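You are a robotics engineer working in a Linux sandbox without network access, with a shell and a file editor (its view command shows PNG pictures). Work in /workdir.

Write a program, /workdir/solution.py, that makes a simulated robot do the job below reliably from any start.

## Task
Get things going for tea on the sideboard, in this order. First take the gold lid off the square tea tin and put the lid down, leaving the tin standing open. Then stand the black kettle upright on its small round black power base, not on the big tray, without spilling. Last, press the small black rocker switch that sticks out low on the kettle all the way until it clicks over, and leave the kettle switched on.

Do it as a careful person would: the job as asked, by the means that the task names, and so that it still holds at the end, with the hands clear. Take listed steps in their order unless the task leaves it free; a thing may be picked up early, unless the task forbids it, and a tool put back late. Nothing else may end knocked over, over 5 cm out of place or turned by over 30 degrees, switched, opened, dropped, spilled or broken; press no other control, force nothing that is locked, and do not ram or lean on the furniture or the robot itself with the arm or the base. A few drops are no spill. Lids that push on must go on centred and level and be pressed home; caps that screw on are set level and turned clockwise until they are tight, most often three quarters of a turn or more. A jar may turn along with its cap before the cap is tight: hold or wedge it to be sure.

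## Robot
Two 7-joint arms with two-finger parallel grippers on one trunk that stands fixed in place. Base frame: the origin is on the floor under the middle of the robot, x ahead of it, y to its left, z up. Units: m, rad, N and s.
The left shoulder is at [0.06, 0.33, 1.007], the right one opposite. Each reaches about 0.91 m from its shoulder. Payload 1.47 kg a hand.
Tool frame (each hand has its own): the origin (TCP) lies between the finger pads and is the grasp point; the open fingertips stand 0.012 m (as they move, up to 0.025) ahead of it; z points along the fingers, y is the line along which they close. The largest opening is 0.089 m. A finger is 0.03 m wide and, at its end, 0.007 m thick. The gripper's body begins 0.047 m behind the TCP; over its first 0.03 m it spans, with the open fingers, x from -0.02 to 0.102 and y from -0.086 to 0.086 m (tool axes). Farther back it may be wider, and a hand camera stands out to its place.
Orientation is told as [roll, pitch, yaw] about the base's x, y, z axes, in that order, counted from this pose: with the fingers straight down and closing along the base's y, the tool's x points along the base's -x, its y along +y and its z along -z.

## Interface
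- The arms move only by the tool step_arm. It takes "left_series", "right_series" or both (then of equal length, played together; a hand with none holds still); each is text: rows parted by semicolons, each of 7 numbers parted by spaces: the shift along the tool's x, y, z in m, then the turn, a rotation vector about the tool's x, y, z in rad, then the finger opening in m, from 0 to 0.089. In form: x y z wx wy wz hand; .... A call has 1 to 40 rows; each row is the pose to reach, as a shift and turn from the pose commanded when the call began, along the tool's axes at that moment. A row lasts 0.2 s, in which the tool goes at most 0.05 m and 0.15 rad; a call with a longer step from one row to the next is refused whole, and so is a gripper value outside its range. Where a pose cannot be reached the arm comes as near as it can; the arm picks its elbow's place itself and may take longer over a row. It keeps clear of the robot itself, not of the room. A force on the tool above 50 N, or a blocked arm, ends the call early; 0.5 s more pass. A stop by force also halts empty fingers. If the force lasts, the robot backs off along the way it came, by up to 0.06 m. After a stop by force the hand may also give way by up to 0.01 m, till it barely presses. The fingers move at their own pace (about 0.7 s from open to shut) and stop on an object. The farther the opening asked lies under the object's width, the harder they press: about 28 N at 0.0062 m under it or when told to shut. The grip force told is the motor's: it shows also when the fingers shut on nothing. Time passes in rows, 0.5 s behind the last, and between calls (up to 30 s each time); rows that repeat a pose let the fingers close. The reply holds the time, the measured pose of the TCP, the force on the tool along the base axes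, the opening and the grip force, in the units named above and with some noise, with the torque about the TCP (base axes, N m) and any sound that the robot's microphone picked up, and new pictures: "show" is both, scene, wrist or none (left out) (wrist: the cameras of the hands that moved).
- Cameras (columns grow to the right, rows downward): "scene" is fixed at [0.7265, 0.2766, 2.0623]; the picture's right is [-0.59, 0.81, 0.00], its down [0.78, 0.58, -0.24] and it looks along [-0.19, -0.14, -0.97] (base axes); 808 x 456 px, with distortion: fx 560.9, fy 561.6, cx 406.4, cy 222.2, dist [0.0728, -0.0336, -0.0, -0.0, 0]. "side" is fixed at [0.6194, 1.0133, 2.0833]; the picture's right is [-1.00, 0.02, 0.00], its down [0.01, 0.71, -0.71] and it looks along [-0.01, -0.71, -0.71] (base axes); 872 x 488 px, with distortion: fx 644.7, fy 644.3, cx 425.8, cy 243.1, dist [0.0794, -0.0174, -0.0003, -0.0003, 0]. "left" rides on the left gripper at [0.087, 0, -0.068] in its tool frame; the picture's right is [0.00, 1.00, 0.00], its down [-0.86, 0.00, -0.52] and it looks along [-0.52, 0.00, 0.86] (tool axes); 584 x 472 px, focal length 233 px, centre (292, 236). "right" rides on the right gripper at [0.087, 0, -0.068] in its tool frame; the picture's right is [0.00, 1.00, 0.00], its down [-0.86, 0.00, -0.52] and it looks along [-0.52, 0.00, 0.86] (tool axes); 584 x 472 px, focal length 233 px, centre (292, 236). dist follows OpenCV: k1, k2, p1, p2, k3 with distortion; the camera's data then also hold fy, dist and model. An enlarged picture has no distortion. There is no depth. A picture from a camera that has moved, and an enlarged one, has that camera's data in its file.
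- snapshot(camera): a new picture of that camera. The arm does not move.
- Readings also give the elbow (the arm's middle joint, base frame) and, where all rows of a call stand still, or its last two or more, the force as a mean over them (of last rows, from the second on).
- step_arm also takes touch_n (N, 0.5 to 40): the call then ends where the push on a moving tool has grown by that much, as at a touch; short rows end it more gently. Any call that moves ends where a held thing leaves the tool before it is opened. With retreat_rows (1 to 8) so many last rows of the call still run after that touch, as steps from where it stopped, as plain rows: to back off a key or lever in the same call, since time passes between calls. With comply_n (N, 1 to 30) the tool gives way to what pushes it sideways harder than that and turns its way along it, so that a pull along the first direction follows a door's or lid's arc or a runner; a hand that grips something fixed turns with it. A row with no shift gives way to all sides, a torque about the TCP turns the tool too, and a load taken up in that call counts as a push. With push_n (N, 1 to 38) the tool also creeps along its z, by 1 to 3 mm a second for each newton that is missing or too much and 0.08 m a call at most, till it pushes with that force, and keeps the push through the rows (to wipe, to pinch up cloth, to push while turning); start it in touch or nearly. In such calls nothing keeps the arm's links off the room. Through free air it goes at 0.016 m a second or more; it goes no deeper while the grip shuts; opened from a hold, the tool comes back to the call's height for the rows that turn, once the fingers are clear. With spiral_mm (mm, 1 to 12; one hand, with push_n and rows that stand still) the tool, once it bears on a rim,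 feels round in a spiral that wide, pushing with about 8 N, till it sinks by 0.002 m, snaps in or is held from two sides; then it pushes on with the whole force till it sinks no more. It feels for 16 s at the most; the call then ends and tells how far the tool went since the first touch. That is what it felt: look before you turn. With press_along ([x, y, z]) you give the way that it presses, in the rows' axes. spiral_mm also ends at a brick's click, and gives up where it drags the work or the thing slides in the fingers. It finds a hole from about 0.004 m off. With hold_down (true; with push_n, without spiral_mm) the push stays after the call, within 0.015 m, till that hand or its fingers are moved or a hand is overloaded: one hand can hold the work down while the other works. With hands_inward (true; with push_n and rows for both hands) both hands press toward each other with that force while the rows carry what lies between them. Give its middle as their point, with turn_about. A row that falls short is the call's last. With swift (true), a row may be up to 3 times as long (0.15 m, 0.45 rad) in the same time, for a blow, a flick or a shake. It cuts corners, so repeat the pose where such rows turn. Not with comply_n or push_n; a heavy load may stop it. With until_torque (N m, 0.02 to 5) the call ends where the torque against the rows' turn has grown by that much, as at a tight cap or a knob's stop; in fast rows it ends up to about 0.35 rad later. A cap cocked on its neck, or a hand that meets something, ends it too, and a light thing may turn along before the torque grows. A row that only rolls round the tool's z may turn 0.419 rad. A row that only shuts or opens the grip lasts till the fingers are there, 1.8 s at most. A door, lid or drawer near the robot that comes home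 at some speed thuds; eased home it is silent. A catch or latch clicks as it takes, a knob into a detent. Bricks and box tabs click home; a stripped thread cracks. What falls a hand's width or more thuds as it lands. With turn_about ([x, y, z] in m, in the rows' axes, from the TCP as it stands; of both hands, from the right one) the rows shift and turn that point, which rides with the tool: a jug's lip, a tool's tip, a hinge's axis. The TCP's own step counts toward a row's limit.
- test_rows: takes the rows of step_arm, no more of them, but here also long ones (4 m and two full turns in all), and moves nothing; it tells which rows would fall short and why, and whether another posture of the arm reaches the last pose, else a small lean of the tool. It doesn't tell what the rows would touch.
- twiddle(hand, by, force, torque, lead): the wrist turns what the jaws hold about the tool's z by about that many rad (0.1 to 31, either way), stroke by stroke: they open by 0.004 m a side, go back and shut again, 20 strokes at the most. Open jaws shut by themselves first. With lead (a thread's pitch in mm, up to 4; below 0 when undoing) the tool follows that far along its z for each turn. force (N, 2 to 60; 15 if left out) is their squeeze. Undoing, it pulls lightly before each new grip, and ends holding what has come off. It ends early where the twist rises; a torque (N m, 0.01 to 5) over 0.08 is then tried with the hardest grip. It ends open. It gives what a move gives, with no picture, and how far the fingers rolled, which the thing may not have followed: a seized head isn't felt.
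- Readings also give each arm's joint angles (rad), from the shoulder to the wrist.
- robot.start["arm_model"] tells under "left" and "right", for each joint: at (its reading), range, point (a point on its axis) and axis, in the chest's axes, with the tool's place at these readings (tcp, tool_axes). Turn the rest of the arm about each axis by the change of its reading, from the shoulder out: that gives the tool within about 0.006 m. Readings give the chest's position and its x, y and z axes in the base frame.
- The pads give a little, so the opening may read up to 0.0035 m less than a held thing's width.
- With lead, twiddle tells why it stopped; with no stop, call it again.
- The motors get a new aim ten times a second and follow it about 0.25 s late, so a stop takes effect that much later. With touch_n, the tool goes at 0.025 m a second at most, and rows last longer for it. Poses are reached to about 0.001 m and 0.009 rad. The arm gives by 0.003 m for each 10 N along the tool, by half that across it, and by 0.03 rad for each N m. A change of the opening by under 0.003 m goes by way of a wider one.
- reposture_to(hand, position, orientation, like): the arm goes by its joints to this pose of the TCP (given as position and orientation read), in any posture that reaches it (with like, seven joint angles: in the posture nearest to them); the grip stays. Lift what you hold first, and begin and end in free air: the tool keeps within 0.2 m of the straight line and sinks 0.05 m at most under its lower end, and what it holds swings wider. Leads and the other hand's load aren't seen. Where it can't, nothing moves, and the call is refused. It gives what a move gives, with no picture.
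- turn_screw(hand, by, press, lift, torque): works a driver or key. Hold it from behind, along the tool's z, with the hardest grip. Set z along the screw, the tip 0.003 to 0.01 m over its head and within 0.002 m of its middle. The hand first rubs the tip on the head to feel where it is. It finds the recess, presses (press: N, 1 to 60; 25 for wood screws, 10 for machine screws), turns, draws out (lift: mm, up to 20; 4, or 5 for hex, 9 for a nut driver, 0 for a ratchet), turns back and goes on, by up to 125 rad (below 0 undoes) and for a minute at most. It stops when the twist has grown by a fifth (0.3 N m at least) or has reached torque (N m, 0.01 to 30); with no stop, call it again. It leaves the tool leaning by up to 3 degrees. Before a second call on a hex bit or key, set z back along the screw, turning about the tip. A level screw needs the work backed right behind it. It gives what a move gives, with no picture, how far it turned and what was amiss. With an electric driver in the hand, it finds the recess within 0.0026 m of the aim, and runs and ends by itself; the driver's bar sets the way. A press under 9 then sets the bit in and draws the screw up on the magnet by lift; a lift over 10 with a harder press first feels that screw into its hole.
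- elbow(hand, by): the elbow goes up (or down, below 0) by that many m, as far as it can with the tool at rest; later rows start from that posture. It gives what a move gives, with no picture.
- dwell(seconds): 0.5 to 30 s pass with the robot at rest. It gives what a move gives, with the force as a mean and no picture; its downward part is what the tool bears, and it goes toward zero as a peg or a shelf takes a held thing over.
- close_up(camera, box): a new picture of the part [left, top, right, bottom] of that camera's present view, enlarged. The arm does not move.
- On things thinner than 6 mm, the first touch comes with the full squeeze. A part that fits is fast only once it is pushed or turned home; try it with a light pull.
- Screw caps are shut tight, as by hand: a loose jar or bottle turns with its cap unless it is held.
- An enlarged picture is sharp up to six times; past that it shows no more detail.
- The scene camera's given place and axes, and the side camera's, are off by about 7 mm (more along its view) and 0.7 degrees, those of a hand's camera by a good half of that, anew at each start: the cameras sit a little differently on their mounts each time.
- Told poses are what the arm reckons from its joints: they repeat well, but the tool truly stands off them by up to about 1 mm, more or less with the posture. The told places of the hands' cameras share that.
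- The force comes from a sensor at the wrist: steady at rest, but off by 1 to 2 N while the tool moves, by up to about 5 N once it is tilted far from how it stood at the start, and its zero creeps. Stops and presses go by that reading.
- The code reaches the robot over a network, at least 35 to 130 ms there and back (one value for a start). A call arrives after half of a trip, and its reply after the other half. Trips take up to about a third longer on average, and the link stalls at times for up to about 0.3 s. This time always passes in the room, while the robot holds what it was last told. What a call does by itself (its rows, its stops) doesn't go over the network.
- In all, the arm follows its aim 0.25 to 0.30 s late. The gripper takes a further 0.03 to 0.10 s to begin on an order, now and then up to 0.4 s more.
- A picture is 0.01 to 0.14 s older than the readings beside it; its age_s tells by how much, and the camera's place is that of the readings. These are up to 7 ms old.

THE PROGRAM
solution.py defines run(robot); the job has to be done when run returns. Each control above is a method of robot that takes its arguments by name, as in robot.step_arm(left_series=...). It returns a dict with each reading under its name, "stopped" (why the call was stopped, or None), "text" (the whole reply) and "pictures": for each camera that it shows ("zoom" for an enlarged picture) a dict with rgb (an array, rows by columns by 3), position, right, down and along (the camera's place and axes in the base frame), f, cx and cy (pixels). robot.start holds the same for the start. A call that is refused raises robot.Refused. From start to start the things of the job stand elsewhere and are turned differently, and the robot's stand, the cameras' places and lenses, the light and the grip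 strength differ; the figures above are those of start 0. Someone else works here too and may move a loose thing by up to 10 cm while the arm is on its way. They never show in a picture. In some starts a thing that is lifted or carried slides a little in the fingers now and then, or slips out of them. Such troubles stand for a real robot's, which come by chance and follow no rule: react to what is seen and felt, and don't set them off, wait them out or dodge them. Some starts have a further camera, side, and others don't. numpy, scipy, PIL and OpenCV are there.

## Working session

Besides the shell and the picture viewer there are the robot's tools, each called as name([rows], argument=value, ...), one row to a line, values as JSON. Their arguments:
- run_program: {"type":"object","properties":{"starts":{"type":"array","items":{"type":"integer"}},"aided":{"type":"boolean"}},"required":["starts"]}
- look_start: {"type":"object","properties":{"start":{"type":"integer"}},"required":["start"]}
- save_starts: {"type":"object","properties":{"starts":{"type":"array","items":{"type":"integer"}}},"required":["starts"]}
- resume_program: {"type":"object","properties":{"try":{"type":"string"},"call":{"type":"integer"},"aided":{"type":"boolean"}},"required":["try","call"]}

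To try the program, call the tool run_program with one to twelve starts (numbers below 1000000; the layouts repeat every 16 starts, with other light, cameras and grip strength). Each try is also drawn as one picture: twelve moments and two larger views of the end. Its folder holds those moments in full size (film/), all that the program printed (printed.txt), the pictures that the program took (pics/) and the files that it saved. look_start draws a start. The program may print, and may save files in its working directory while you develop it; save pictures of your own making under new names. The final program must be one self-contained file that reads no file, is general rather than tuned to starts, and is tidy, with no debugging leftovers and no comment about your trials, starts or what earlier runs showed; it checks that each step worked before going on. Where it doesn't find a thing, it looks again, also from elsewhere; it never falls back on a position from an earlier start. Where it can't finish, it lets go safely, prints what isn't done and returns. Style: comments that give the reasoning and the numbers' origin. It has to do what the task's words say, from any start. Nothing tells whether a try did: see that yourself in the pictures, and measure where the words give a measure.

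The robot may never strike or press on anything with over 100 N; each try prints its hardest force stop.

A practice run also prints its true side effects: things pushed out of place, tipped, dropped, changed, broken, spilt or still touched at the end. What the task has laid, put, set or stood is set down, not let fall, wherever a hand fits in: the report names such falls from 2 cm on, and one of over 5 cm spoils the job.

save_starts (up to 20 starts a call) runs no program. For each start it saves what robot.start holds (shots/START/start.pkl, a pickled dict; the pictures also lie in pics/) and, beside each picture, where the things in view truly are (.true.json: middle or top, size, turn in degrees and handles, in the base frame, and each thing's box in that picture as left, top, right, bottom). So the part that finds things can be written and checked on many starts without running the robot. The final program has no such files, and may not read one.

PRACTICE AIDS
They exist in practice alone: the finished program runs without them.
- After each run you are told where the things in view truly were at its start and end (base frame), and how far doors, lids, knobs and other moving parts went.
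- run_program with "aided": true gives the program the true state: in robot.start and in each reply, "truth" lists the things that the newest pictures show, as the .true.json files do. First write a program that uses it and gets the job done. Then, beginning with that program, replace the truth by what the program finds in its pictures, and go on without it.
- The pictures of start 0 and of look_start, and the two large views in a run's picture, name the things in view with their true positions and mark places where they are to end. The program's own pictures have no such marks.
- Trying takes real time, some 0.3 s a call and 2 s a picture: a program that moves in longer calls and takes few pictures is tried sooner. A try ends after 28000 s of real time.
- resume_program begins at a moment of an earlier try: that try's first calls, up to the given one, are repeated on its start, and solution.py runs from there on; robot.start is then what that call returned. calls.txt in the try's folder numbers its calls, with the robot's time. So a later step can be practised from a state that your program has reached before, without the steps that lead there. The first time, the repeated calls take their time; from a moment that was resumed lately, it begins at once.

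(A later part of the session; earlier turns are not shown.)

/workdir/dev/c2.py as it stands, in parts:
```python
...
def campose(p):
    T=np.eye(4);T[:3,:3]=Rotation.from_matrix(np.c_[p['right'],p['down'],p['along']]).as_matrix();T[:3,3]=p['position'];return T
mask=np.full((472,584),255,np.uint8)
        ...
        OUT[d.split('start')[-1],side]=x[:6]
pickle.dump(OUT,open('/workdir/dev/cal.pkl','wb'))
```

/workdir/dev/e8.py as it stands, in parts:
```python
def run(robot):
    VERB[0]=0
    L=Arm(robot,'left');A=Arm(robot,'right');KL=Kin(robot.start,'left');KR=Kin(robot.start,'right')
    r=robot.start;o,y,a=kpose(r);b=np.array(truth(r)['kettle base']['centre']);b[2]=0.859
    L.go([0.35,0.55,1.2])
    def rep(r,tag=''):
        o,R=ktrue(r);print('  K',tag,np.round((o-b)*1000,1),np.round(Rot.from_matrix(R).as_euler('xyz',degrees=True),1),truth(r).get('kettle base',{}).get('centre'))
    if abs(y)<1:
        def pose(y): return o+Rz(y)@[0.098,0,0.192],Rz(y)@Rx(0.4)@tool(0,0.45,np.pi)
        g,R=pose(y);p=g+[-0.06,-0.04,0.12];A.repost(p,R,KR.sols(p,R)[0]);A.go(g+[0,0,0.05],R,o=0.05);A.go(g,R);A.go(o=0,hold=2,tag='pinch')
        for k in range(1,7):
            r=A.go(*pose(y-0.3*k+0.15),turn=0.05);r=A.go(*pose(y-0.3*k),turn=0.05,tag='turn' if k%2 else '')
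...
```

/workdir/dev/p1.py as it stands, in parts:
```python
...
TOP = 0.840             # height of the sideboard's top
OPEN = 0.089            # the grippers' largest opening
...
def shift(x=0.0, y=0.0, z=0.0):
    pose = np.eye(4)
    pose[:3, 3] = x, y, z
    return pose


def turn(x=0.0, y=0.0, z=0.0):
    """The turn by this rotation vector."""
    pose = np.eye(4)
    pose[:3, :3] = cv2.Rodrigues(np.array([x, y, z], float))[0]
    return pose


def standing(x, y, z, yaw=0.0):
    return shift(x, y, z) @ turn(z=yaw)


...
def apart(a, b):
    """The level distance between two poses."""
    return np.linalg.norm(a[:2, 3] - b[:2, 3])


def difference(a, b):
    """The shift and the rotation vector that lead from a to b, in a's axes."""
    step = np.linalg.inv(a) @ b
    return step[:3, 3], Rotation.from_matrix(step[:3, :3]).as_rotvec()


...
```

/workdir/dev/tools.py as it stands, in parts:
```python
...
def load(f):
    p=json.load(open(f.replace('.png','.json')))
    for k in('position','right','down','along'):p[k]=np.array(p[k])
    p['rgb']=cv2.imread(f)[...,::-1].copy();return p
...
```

View /workdir/dev/a.jpg

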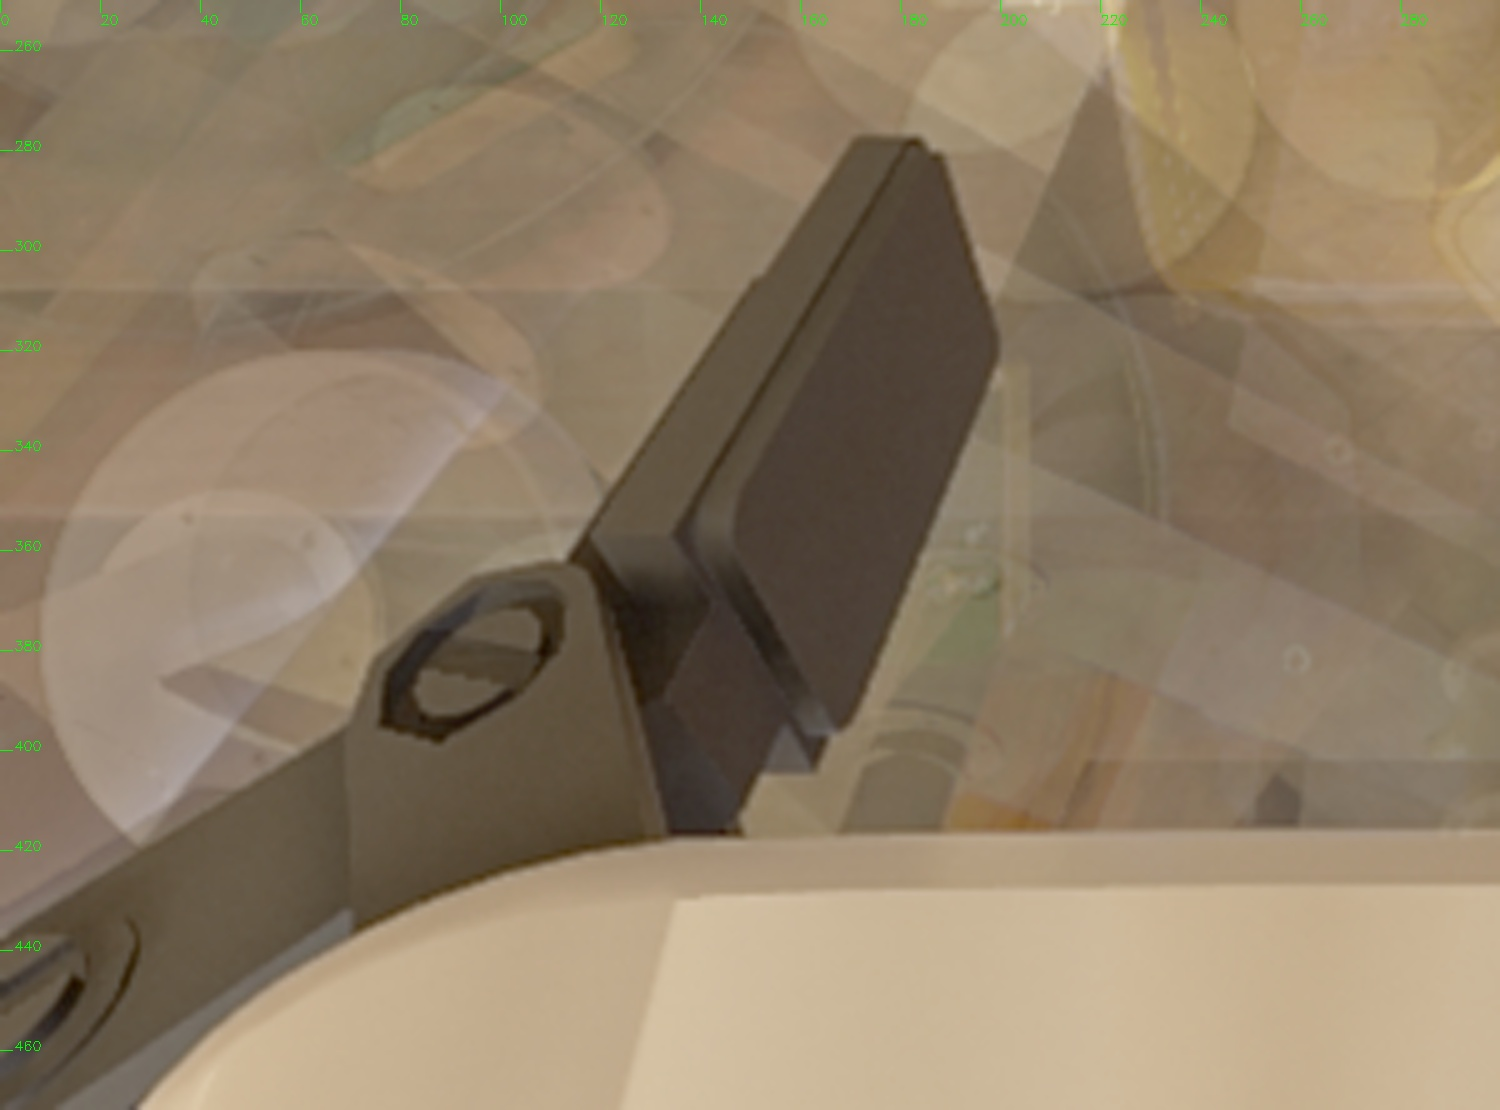

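```bash
cd /workdir
cat > dev/p2.py <<'EOF'

# ----------------------------------------------------------------------------- shapes
# A shape is a list of convex parts, each given by points on it, with the origin under the
# middle of the thing's foot.  The sizes are measured from pictures of the things.

def ring(radius, z, half=0.0):
    """A level circle; with half, a square of that half width whose corners have the radius."""
    angle = (np.arange(48) + 0.5) * np.pi / 24
    out = np.c_[np.cos(angle), np.sin(angle)]
    return np.c_[radius * out + max(half - radius, 0) * np.sign(out), np.full(48, z)]


def turned(*profile):
    """A body of revolution through these (radius, height) pairs."""
    return np.vstack([ring(radius, z) for radius, z in profile])


def box(xs, ys, zs):
    return np.array(list(itertools.product(xs, ys, zs)), float)


def tube(path, thick, wide):
    """The straight pieces of an oval tube along a path of (x, z) points."""
    path = np.array(path)
    slope = np.gradient(path, axis=0)
    oval = ring(0.5, 0)[::3] * [thick, wide, 0]
    cuts = [apply(shift(x, 0, z) @ turn(y=np.arctan2(*way)), oval)
            for (x, z), way in zip(path, slope)]
    return [np.vstack(pair) for pair in zip(cuts, cuts[1:])]


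# ----------------------------------------------------------------------------- seeing

CELL = 0.002            # maps of the sideboard have about the size of a pixel at 0.45 m
GRID = np.stack(np.mgrid[0.40:1.10:CELL, -0.62:0.72:CELL], axis=-1)


def gripper(width):
    """The hand's shape at this opening, in the tool frame."""
    tip = np.interp(width, [0.024, 0.05, 0.082, OPEN], [0.025, 0.022, 0.015, 0.012])
    y = width / 2
    pad = box([-0.015, 0.015], [y, y + 0.012], [tip - 0.045, tip])
    link = np.vstack([box([-0.018, 0.018], [y + 0.002, y + 0.016], [tip - 0.040]),
                      box([-0.018, 0.018], [y + 0.048], [tip - 0.060, tip - 0.085]),
                      box([-0.018, 0.018], [0.012], [-0.07])])
    palm = box([-0.02, 0.030], [-0.053, 0.053], [-0.075, -0.047])
    return [pad, link, pad * [1, -1, 1], link * [1, -1, 1], palm]


class View:
    """A hand camera's picture, with the pose it was taken from."""

    def __init__(self, picture, hand, width):
        self.hand, self.width, self.rgb = hand, width, picture["rgb"]
        self.told = shift(*picture["position"])
        axes = np.c_[picture["right"], picture["down"], picture["along"]]
        self.told[:3, :3] = Rotation.from_matrix(axes).as_matrix()
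        self.focal = picture["f"]
        self.centre = np.array([picture["cx"], picture["cy"]]) - 0.5
        # Brightness, redness and yellowness as logarithms: their steps are the same in any
        # light and colour cast.  Adding 8 levels keeps the grain in black areas small.
        red, green, blue = cv2.split(np.log(cv2.GaussianBlur(np.float32(self.rgb), (0, 0), 0.6) + 8))
        self.tone = cv2.merge([(red + green + blue) / 3, 1.5 * (red - green), green - blue])
        self.remount(np.eye(4))

    def remount(self, mount):
        """Corrects the camera's pose by how it sits, and marks what the hand leaves in sight."""
        self.pose = self.told @ mount
        self.inverse = np.linalg.inv(self.pose)
        hidden = cv2.dilate(self.cover(gripper(self.width), self.hand), np.ones((9, 9)))
        self.sight = np.pad(1 - hidden[4:-4, 4:-4], 4)

    def project(self, points):
        local = apply(self.inverse, points)
        return self.focal * local[..., :2] / np.maximum(local[..., 2:], 0.01) + self.centre

    def cover(self, shape, pose):
        """The pixels that a shape covers."""
        mask = np.zeros(self.rgb.shape[:2], np.uint8)
        for part in shape:
            corners = cv2.convexHull(np.int32(np.round(self.project(apply(pose, part)))))
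            cv2.fillConvexPoly(mask, corners, 1)
        return mask

    def outline(self, shape, pose):
        """Points of the shape on its visible outline, 4 pixels apart, and its normals there."""
        points, normals = [], []
        for part in shape:
            pixels = self.project(apply(pose, part))
            order = cv2.convexHull(np.float32(pixels), returnPoints=False).ravel()
            order = np.r_[order, order[0]]
            sides = np.diff(pixels[order], axis=0)
            length = np.linalg.norm(sides, axis=1) + 1e-9
            run = np.r_[0, np.cumsum(length)]
            place = np.interp(np.arange(0, run[-1] - 1, 4), run, np.arange(len(run)))
            side, share = np.int32(place), place[:, None] % 1
            points.append(part[order[side]] * (1 - share) + part[order[side + 1]] * share)
            normals.append(sides[side, ::-1] * [1, -1] / length[side, None])
        points, normals = np.vstack(points), np.vstack(normals)
        outside = self.project(apply(pose, points)) + 2 * normals
        seen = pick(self.sight & ~self.cover(shape, pose), outside) > 0
        return points[seen], normals[seen]

    def edges(self, pixels, normals, reach):
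        """Offset and strength of the likeliest edge within reach along each normal."""
        offsets = np.arange(-reach - 2.0, reach + 3)
        across = pixels[:, None] + offsets[:, None] * normals[:, None]
        along = normals[:, None, ::-1] * [1, -1]
        tone = np.mean([pick(self.tone, across + step * along) for step in (-1.5, 0, 1.5)], 0)
        step = np.linalg.norm(tone[:, 2:] - tone[:, :-2], axis=2)
        before, here, after = step[:, :-2], step[:, 1:-1], step[:, 2:]
        peaks = here * (here >= before) * (here > after)
        # Highlights on the things are the strongest edges, so strength counts only up to 0.5.
        merit = np.minimum(peaks, 0.5) * np.exp(-(offsets[2:-2] / reach) ** 2)
        best = np.arange(len(pixels)), merit.argmax(1)
        bend = np.minimum(before[best] + after[best] - 2 * here[best], -1e-6)
        vertex = np.clip((before[best] - after[best]) / bend / 2, -0.5, 0.5)
        return offsets[2:-2][best[1]] + vertex, peaks[best]

    def from_above(self, z, grid=GRID):
        """The tones as they fall on the level plane at z, and where that plane is in sight."""
        pixels = self.project(np.dstack([grid, np.full(grid.shape[:2], z)]))
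        return pick(self.tone, pixels), pick(self.sight, pixels)


def pick(image, pixels):
    """The image's values at these (column, row) places; zero outside it."""
    if not pixels.size:
        return np.zeros(pixels.shape[:-1] + image.shape[2:])
    places = np.float32(pixels).reshape(len(pixels), -1, 2)
    values = cv2.remap(image, places, None, cv2.INTER_LINEAR)
    return values.reshape(pixels.shape[:-1] + image.shape[2:])
EOF
cat > dev/ld.py <<'EOF'
import sys,pickle,glob,time,os
for _f in('p1','p2','p2b'):
    if os.path.exists(f'/workdir/dev/{_f}.py'):exec(open(f'/workdir/dev/{_f}.py').read())
np.set_printoptions(precision=2,suppress=True,linewidth=200)
CAL=pickle.load(open('/workdir/dev/cal.pkl','rb'))
STARTS=['0','1','4','7','9','11','12','14']
def tposes(tr):
    T={t['name']:t for t in tr if not(t['name']=='lid' and t['size'][2]>0.022)};o={}
    if 'kettle' in T:
        k=T['kettle'];o['kettle']=standing(*k['centre'][:2],TOP,np.radians(k['yaw']))@shift(-0.0313)
    if 'tea tin' in T:o['tin']=standing(*T['tea tin']['centre'][:2],TOP,np.radians(T['tea tin']['yaw']))
    if 'kettle base' in T:o['base']=standing(*T['kettle base']['centre'][:2],TOP,np.radians(T['kettle base'].get('yaw',0)))
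    return o
def data(s,cal=True):
    D=pickle.load(open(f'/workdir/runs/011_start{s}/data.pkl','rb'));V=[];T={}
    for x in D:
        H=shift(*x['p']);H[:3,:3]=x['R'];v=View(x['pic'],H,x['w']);v.side=x['side'];v.name=x['name']
        if cal:c=CAL[s,x['side']];v.remount(shift(*c[:3])@turn(*c[3:]))
        v.T=tposes(x['truth']);V.append(v)
        for k,p in v.T.items():
            if k in T and apart(T[k],p)>0.002:print('moved',s,k,len(V),T[k][:2,3],p[:2,3])
            T[k]=p
    return V,T
def draw(v,items,k=2):
    im=cv2.resize((255*(v.rgb[...,::-1]/255)**0.6).astype(np.uint8),None,fx=k,fy=k,interpolation=cv2.INTER_CUBIC)
    for c in cv2.findContours(cv2.resize(v.sight,None,fx=k,fy=k),cv2.RETR_LIST,cv2.CHAIN_APPROX_NONE)[0]:cv2.polylines(im,[c],True,(255,128,0))
    for shape,pose in items:
        P,N=v.outline(shape,pose)
        if not len(P):continue
        u=v.project(apply(pose,P));o,s=v.edges(u,N,3)
        for a,b,c in zip(u,o,s):cv2.circle(im,tuple(np.int32((a+.5)*k)),1,(0,255,0) if abs(b)<1.2 and c>0.1 else (0,0,255),-1)
    return im
def sheet(ims,n,out='/workdir/dev/a.jpg'):
    ims=list(ims)
    while len(ims)%n:ims.append(ims[0]*0)
    cv2.imwrite(out,np.vstack([np.hstack(ims[i:i+n]) for i in range(0,len(ims),n)]))
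EOF
cat > dev/m1.py <<'EOF'
exec(open('/workdir/dev/ld.py').read())
_apply=apply
def apply(pose,P):return _apply(pose,np.asarray(P)[...,:3])
def kettle(p):
    lid=turned((p.rl,p.zl0),(p.rl,p.zl1),(0.03,p.zl2));lid[:,0]=np.maximum(lid[:,0],p.cut)
    sw=turn(z=-np.pi/3)
    return [turned((p.r0,0),(p.r1,0.006),(p.r2,0.02),(p.r3,0.07),(p.r4,0.13),(p.r5,0.196)),lid,
      np.vstack([box([p.sx],[-p.sy,p.sy],[p.sz]),box([-0.05],[-p.sy2,p.sy2],[0.196]),[[-0.064,0,p.sz2]]]),
      turned((p.rk,p.zk0),(p.rk,p.zk1))+[p.xk,0,0],box([p.hx0,p.hx1],[-p.hy,p.hy],[p.hz0,p.hz1]),
      *tube([(0.06,p.z0),(p.x1,p.z1),(p.x2,p.z2),(p.x3,p.z3),(p.x4,p.z4),(p.x5,p.z5),(p.x6,p.z6),(0.074,p.z7)],p.th,p.wd),
      _apply(sw,box([0.075,p.p0],[-p.st,p.st],[0.019,0.025])),_apply(sw,box([p.p0,p.p1],[-p.pw,p.pw],[p.pz0,p.pz1]))]
KP=dict(r0=.072,r1=.077,r2=.078,r3=.075,r4=.068,r5=.0605,rl=.06,zl0=.198,zl1=.202,zl2=.209,cut=-.04,sx=-.079,sy=.005,sz=.196,sy2=.03,sz2=.15,rk=.0115,zk0=.222,zk1=.23,xk=-.012,hx0=.06,hx1=.068,hy=.018,hz0=.2,hz1=.205,
 z0=.182,x1=.098,z1=.183,x2=.118,z2=.176,x3=.126,z3=.156,x4=.123,z4=.07,x5=.117,z5=.052,x6=.1,z6=.044,z7=.04,th=.022,wd=.0236,p0=.098,p1=.124,st=.005,pw=.013,pz0=.018,pz1=.026)
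def tin(p):return [np.vstack([ring(p.c,0,p.h),ring(p.c,0.1,p.h)]),np.vstack([ring(p.cl,p.z0,p.hl),ring(p.cl,p.z1,p.hl),ring(p.cl,0.116,p.hl2)])]
TP=dict(c=.012,h=.037,cl=.016,z0=.098,hl=.041,z1=.113,hl2=.039)
def base(p):return [turned((p.r0,0),(p.r1,p.z1))]
BP=dict(r0=.0895,r1=.0895,z1=.023)
from types import SimpleNamespace as NS
name=sys.argv[1];fn,P0={'kettle':(kettle,KP),'tin':(tin,TP),'base':(base,BP)}[name]
DS=[data(s) for s in STARTS];keys=list(P0);x=np.array([P0[k] for k in keys]);x0=x.copy();n=len(x)
groups=[]
for V,T in DS:
    groups.append([[v for v in V if name in v.T and apart(v.T[name],T[name])<0.002],T[name].copy(),T[name]])
for reach in(6,4,3,3,2,2):
    S=fn(NS(**dict(zip(keys,x))));dS=[fn(NS(**dict(zip(keys,x+1e-5*e)))) for e in np.eye(n)]
    S2=[np.hstack([S[i]]+[(d[i]-S[i])/1e-5 for d in dS]) for i in range(len(S))]
    H=np.zeros((n+3*len(groups),)*2);g=np.zeros(len(H));O=[]
    for gi,(V,pose,_) in enumerate(groups):
        for v in V:
            P,N=v.outline(S2,pose)
            if not len(P):continue
            u=v.project(apply(pose,P));o,s=v.edges(u,N,reach);w=(s>0.1)/(1+(o/(0.25*reach))**2);O+=list(o[s>0.1])
            J=np.zeros((len(P),len(H)))
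            for k in range(n):J[:,k]=((v.project(apply(pose,P[:,:3]+1e-5*P[:,3+3*k:6+3*k]))-u)*N).sum(1)/1e-5
            for k,d in enumerate([shift(1e-5),shift(0,1e-5),turn(z=1e-5)]):J[:,n+3*gi+k]=((v.project(apply(pose@d,P))-u)*N).sum(1)/1e-5
            H+=J.T@(J*w[:,None]);g+=J.T@(w*o)
    H+=np.eye(len(H))*1e2;H[:n,:n]+=np.eye(n)/0.001**2;g[:n]-=(x-x0)/0.001**2
    d=np.linalg.solve(H,g);x+=d[:n]
    for gi,G in enumerate(groups):e=d[n+3*gi:];G[1]=G[1]@standing(e[0],e[1],0,e[2])
    print(reach,np.median(np.abs(O)),np.mean(np.abs(O)<1.2))
print({k:round(float(v),4) for k,v in zip(keys,x)})
for G in groups:a,b=difference(G[2],G[1]);print(a*1000,np.degrees(b[2]).round(1))
S=fn(NS(**dict(zip(keys,x))))
G=groups[int(sys.argv[2])];sheet([draw(v,[(S,G[1])]) for v in (G[0][:1]+G[0][-5:-4]+G[0][-3:-2]+G[0][-1:])],2)
EOF
python3 dev/m1.py base 2; python3 dev/m1.py tin 2; python3 dev/m1.py kettle 2
```

```text
6 0.7123255133628845 0.7425049033342673
4 0.44300033152103424 0.8869047619047619
3 0.44098973274230957 0.9073073642308785
3 0.4314230978488922 0.9125356125356126
2 0.41537413001060486 0.9284277091118137
2 0.4041980803012848 0.9232751216719153
{'r0': 0.0888, 'r1': 0.0893, 'z1': 0.0227}
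[0.49 1.27 0.  ] 3.0
[1.49 0.35 0.  ] -3.2
[ 0.82 -0.92  0.  ] 0.1
[-1.49 -1.03  0.  ] -4.4
[-3.17  0.75  0.  ] 0.4
[-0.8   0.29  0.  ] -1.5
[0.69 0.43 0.  ] 0.4
[-0.16 -0.07  0.  ] 0.4
6 1.920024797320366 0.3414257338335908
4 1.0353845059871674 0.5782358156028369
3 0.8297823071479797 0.7028937486193948
3 0.7839305549860001 0.7312678532190727
2 0.7315627336502075 0.783423667570009
2 0.7272433638572693 0.7868225770182146
{'c': 0.0107, 'h': 0.0359, 'cl': 0.0145, 'z0': 0.098, 'hl': 0.0378, 'z1': 0.1144, 'hl2': 0.0372}
[-0.2   1.21  0.  ] 0.6
[-0.79  1.44  0.  ] -0.9
[ 0.26 -0.69  0.  ] -0.0
[0.27 3.26 0.  ] -0.5
[-1.    0.59  0.  ] -0.3
[1.26 0.43 0.  ] -0.6
[-0.76  1.27  0.  ] -0.4
[-0.74  1.04  0.  ] 0.9
6 1.2777701616287231 0.4696265856708951
4 0.8310379683971405 0.6922731356693621
3 0.6965328454971313 0.7688928731510534
3 0.7209405601024628 0.7457597016250777
2 0.6452679336071014 0.800845122175271
2 0.6126538515090942 0.8141206441634065
{'r0': 0.075, 'r1': 0.0789, 'r2': 0.0778, 'r3': 0.0734, 'r4': 0.0674, 'r5': 0.0599, 'rl': 0.0587, 'zl0': 0.1981, 'zl1': 0.201, 'zl2': 0.2088, 'cut': -0.0421, 'sx': -0.0787, 'sy': 0.0042, 'sz': 0.1964, 'sy2': 0.0294, 'sz2': 0.1507, 'rk': 0.0104, 'zk0': 0.222, 'zk1': 0.2291, 'xk': -0.012, 'hx0': 0.0604, 'hx1': 0.0645, 'hy': 0.0171, 'hz0': 0.1994, 'hz1': 0.2042, 'z0': 0.1793, 'x1': 0.099, 'z1': 0.182, 'x2': 0.116, 'z2': 0.173, 'x3': 0.1222, 'z3': 0.1567, 'x4': 0.1261, 'z4': 0.0686, 'x5': 0.1181, 'z5': 0.0524, 'x6': 0.1007, 'z6': 0.0431, 'z7': 0.0374, 'th': 0.0211, 'wd': 0.0223, 'p0': 0.0981, 'p1': 0.1254, 'st': 0.004, 'pw': 0.0117, 'pz0': 0.0203, 'pz1': 0.0251}
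[0.65 0.25 0.  ] -0.3
[-1.64  0.77  0.  ] -0.5
[0.89 0.38 0.  ] 0.1
[ 0.86 -0.72  0.  ] -0.6
[0.24 1.2  0.  ] 0.1
[ 0.27 -1.24  0.  ] 0.3
[ 0.09 -0.44  0.  ] 0.0
[-0.77  1.22  0.  ] -0.2
```

View /workdir/dev/a.jpg

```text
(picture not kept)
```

```bash
cd /workdir; cat > dev/m2.py <<'EOF'
exec(open('/workdir/dev/ld.py').read())
_apply=apply
def apply(pose,P):return _apply(pose,np.asarray(P)[...,:3])
from types import SimpleNamespace as NS
def fn(p):
    y=0.04445
    a=box([-p.px,p.px],[y,y+p.t0],[p.pz0,p.pz1]);b=np.vstack([box([-p.fx,p.fx],[y+p.t0,y+p.t1],[p.fz1]),box([-p.fx,p.fx],[y+p.t0,y+p.t2],[-0.03])])
    return [a,b,a*[1,-1,1],b*[1,-1,1],box([0,p.mx],[-0.03,0.03],[-0.06,p.mz])]
P0=dict(px=.014,t0=.002,pz0=-.03,pz1=.011,fx=.015,t1=.007,t2=.008,fz1=.012,mx=.028,mz=-.048)
keys=list(P0);x=np.array([P0[k] for k in keys]);x0=x.copy();n=len(x);groups=[]
for s in STARTS:
    V,T=data(s)
    for side in('left','right'):
        W=[v for v in V if v.side==side and v.width>0.088]
        for v in W:
            v.sight=1-v.cover([box([-.018,.018],[s*.042,s*.07],[-.024,-.06]) for s in(1,-1)]+[box([0,.034],[s*.02,s*.06],[-.045,-.06]) for s in(1,-1)],v.hand)
        groups.append([W,np.eye(4),s+side])
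for reach in(6,4,3,3,2,2):
    S=fn(NS(**dict(zip(keys,x))));dS=[fn(NS(**dict(zip(keys,x+1e-5*e)))) for e in np.eye(n)]
    S2=[np.hstack([S[i]]+[(d[i]-S[i])/1e-5 for d in dS]) for i in range(len(S))]
    H=np.zeros((n+3*len(groups),)*2);g=np.zeros(len(H));O=[]
    for gi,(V,pose,_) in enumerate(groups):
        for v in V:
            q=v.hand@pose;P,N=v.outline(S2,q)
            u=v.project(apply(q,P));o,s=v.edges(u,N,reach);w=(s>0.1)/(1+(o/(0.25*reach))**2);O+=list(o[s>0.1])
            J=np.zeros((len(P),len(H)))
            for k in range(n):J[:,k]=((v.project(apply(q,P[:,:3]+1e-5*P[:,3+3*k:6+3*k]))-u)*N).sum(1)/1e-5
            for k,d in enumerate([shift(1e-5),shift(0,1e-5),shift(z=1e-5)]):J[:,n+3*gi+k]=((v.project(apply(q@d,P))-u)*N).sum(1)/1e-5
            H+=J.T@(J*w[:,None]);g+=J.T@(w*o)
    H+=np.eye(len(H))/0.001**2;g[:n]-=(x-x0)/0.001**2;g[n:]-=np.concatenate([G[1][:3,3] for G in groups])/0.001**2
    d=np.linalg.solve(H,g);x+=d[:n]
    for gi,G in enumerate(groups):G[1]=G[1]@shift(*d[n+3*gi:][:3])
    print(reach,np.median(np.abs(O)),np.mean(np.abs(O)<1.2))
print({k:round(float(v),4) for k,v in zip(keys,x)})
for G in groups:print(G[2],G[1][:3,3]*1000, difference(G[0][0].hand,G[0][0].told)[0]*1000)
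S=fn(NS(**dict(zip(keys,x))))
sheet([draw(G[0][2],[(S,G[0][2].hand@G[1])])[480:] for G in groups[4:8]],2)
EOF
python3 dev/m2.py
```

```text
6 1.778428629040718 0.3674683858170097
4 0.9493392296135426 0.6186722591842638
3 0.6563956439495087 0.7738244825077707
3 0.5992014706134796 0.8006314543182267
2 0.54947330057621 0.8353821485836451
2 0.5312255918979645 0.8383744170552965
{'px': 0.0136, 't0': 0.001, 'pz0': -0.03, 'pz1': 0.0104, 'fx': 0.0159, 't1': 0.0071, 't2': 0.0086, 'fz1': 0.01, 'mx': 0.0238, 'mz': -0.0465}
0left [-0.75  0.63 -0.18] [ 86.66   0.4  -67.98]
0right [ 0.55 -0.21 -1.28] [ 86.59   0.5  -68.32]
1left [0.15 0.43 0.15] [ 86.93  -0.3  -67.8 ]
1right [ 0.25 -1.08  0.52] [ 87.18   0.06 -67.04]
4left [-0.27  0.05  0.21] [ 86.86   0.34 -68.2 ]
4right [-0.31  0.11 -0.91] [ 86.7    0.17 -68.21]
7left [-0.63 -2.27  1.04] [ 86.66  -0.38 -66.77]
7right [-0.24  0.12  0.4 ] [ 87.09   0.19 -67.08]
9left [ 0.76  0.29 -0.52] [ 87.06   0.08 -67.88]
9right [ 1.23  0.27 -0.48] [ 86.57   0.34 -67.65]
11left [-0.13  0.84 -0.37] [ 86.82   0.37 -67.66]
11right [-0.56  0.15 -0.2 ] [ 86.93   0.83 -67.57]
12left [-0.47  0.15  0.69] [ 86.99  -0.3  -67.71]
12right [ 0.04 -0.62  0.1 ] [ 87.    -0.57 -67.17]
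14left [-1.81 -0.81  0.86] [ 86.7   -0.29 -68.02]
14right [ 0.89 -0.15 -1.12] [ 87.18  -0.05 -67.16]
```

```bash
cd /workdir; cat > dev/t.py <<'EOF'
exec(open('/workdir/dev/ld.py').read())
for s in('7','11'):
    V,T=data(s)
    N=shift(0.087,0,-0.068);a=np.arcsin(0.517);N[:3,:3]=np.c_[[0,1,0],[-np.cos(a),0,-np.sin(a)],[-np.sin(a),0,np.cos(a)]]
    for v in V:
        a,b=difference(v.hand@N,v.told);print(s,v.side,v.name,a*1000,b*1000)
D=pickle.load(open('/workdir/runs/011_start7/data.pkl','rb'))
print([list(D[1]['pic'][k]) for k in('position','right','down','along')],list(D[1]['p']))
print([x['pic']['age_s'] for x in D])
EOF
python3 dev/t.py; cat runs/011_start7/calls.txt | cut -c1-150 | head -20
```

```text
7 left survey [-0.38 -0.35  1.23] [-0.82 -1.33  0.76]
7 left survey [-0.39  0.31  0.93] [-1.39 -0.86  1.86]
7 left survey [-0.48 -0.11  0.76] [-0.3  -1.62  1.21]
7 left survey [-0.13 -0.31  0.73] [ 0.98 -0.14  1.63]
7 left tin_high [-0.35  0.21  0.68] [-0.58 -1.37  0.74]
7 left tin_low [-0.47  0.32  0.73] [-0.76 -1.55  0.09]
7 right survey [ 0.19 -0.55  0.74] [-0.87 -1.17  1.41]
7 right survey [ 0.75 -0.16  0.22] [ 0.54 -0.71  1.57]
7 right survey [ 0.21 -0.66  0.16] [-1.31 -1.04 -0.11]
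7 right survey [-0.34 -0.39  0.34] [-0.82 -2.03  0.64]
11 left survey [ 0.37 -0.02  0.39] [ 0.53 -0.01 -2.01]
11 left survey [-0.27 -0.1   0.35] [-0.04 -0.1  -1.32]
11 left survey [ 0.05 -0.04 -0.03] [ 0.84  0.56 -0.46]
11 left survey [0.76 0.42 0.16] [ 0.25  0.72 -0.52]
11 left tin_high [ 0.07  0.08 -0.19] [ 0.12  0.92 -0.8 ]
11 left tin_low [-0.03  0.01 -0.11] [ 0.44  1.18 -0.27]
11 right survey [ 0.83 -0.16  0.4 ] [ 0.94  1.37 -0.04]
11 right survey [0.99 0.39 0.19] [-0.94  0.06 -1.03]
11 right survey [ 0.39 -0.07  0.27] [1.3  1.88 0.06]
11 right survey [ 0.43 -0.68  0.35] [ 0.42  0.15 -0.52]
[[np.float64(0.6409), np.float64(0.4239), np.float64(1.2742)], [np.float64(-0.7824), np.float64(-0.6228), np.float64(-0.0009)], [np.float64(-0.622), np.float64(0.7812), np.float64(-0.0523)], [np.float64(0.0333), np.float64(-0.0402), np.float64(-0.9987)]] [np.float64(0.6197), np.float64(0.4498), np.float64(1.17)]
[0.115, 0.126, 0.116, 0.129, 0.103, 0.103, 0.103, 0.127, 0.1, 0.107]
1 4.0 s reposture_to
2 4.8 s step_arm
3 7.7 s reposture_to
4 8.5 s step_arm
5 11.1 s reposture_to
6 11.9 s step_arm
7 14.2 s reposture_to
8 15.0 s step_arm
9 17.9 s step_arm
10 18.9 s step_arm
11 20.1 s step_arm
12 21.6 s step_arm
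13 23.8 s step_arm
14 28.4 s reposture_to
15 29.2 s step_arm
16 32.4 s reposture_to
17 33.2 s step_arm
18 35.9 s reposture_to
19 36.6 s step_arm
20 38.9 s reposture_to
```

```bash
cd /workdir; cat > dev/t.py <<'EOF'
exec(open('/workdir/dev/ld.py').read())
ims=[]
for s in('7','14','0'):
    V,T=data(s)
    for v in [V[1],V[2],V[3],V[7],V[8]]:
        t,m=v.from_above(TOP);mid=np.median(t[100:220][m[100:220]>0],0);print(s,mid)
        d=(t-mid)*m[...,None]
        ims.append(np.hstack([np.clip(128+d[::-1,::-1,i]*k,0,255).astype(np.uint8) for i,k in enumerate((100,400,400))]))
sheet([cv2.resize(i,None,fx=0.55,fy=0.55,interpolation=cv2.INTER_AREA) for i in ims[:14]],2)
EOF
python3 dev/t.py
```

```text
7 [4.25 0.48 0.36]
7 [4.34 0.42 0.35]
7 [4.2  0.46 0.36]
7 [4.08 0.38 0.32]
7 [4.18 0.4  0.34]
14 [4.26 0.52 0.35]
14 [4.2  0.48 0.33]
14 [4.25 0.5  0.34]
14 [4.29 0.45 0.38]
14 [4.32 0.41 0.37]
0 [4.31 0.46 0.34]
0 [4.36 0.41 0.33]
0 [4.36 0.42 0.33]
0 [4.06 0.35 0.33]
0 [4.2  0.34 0.34]
```

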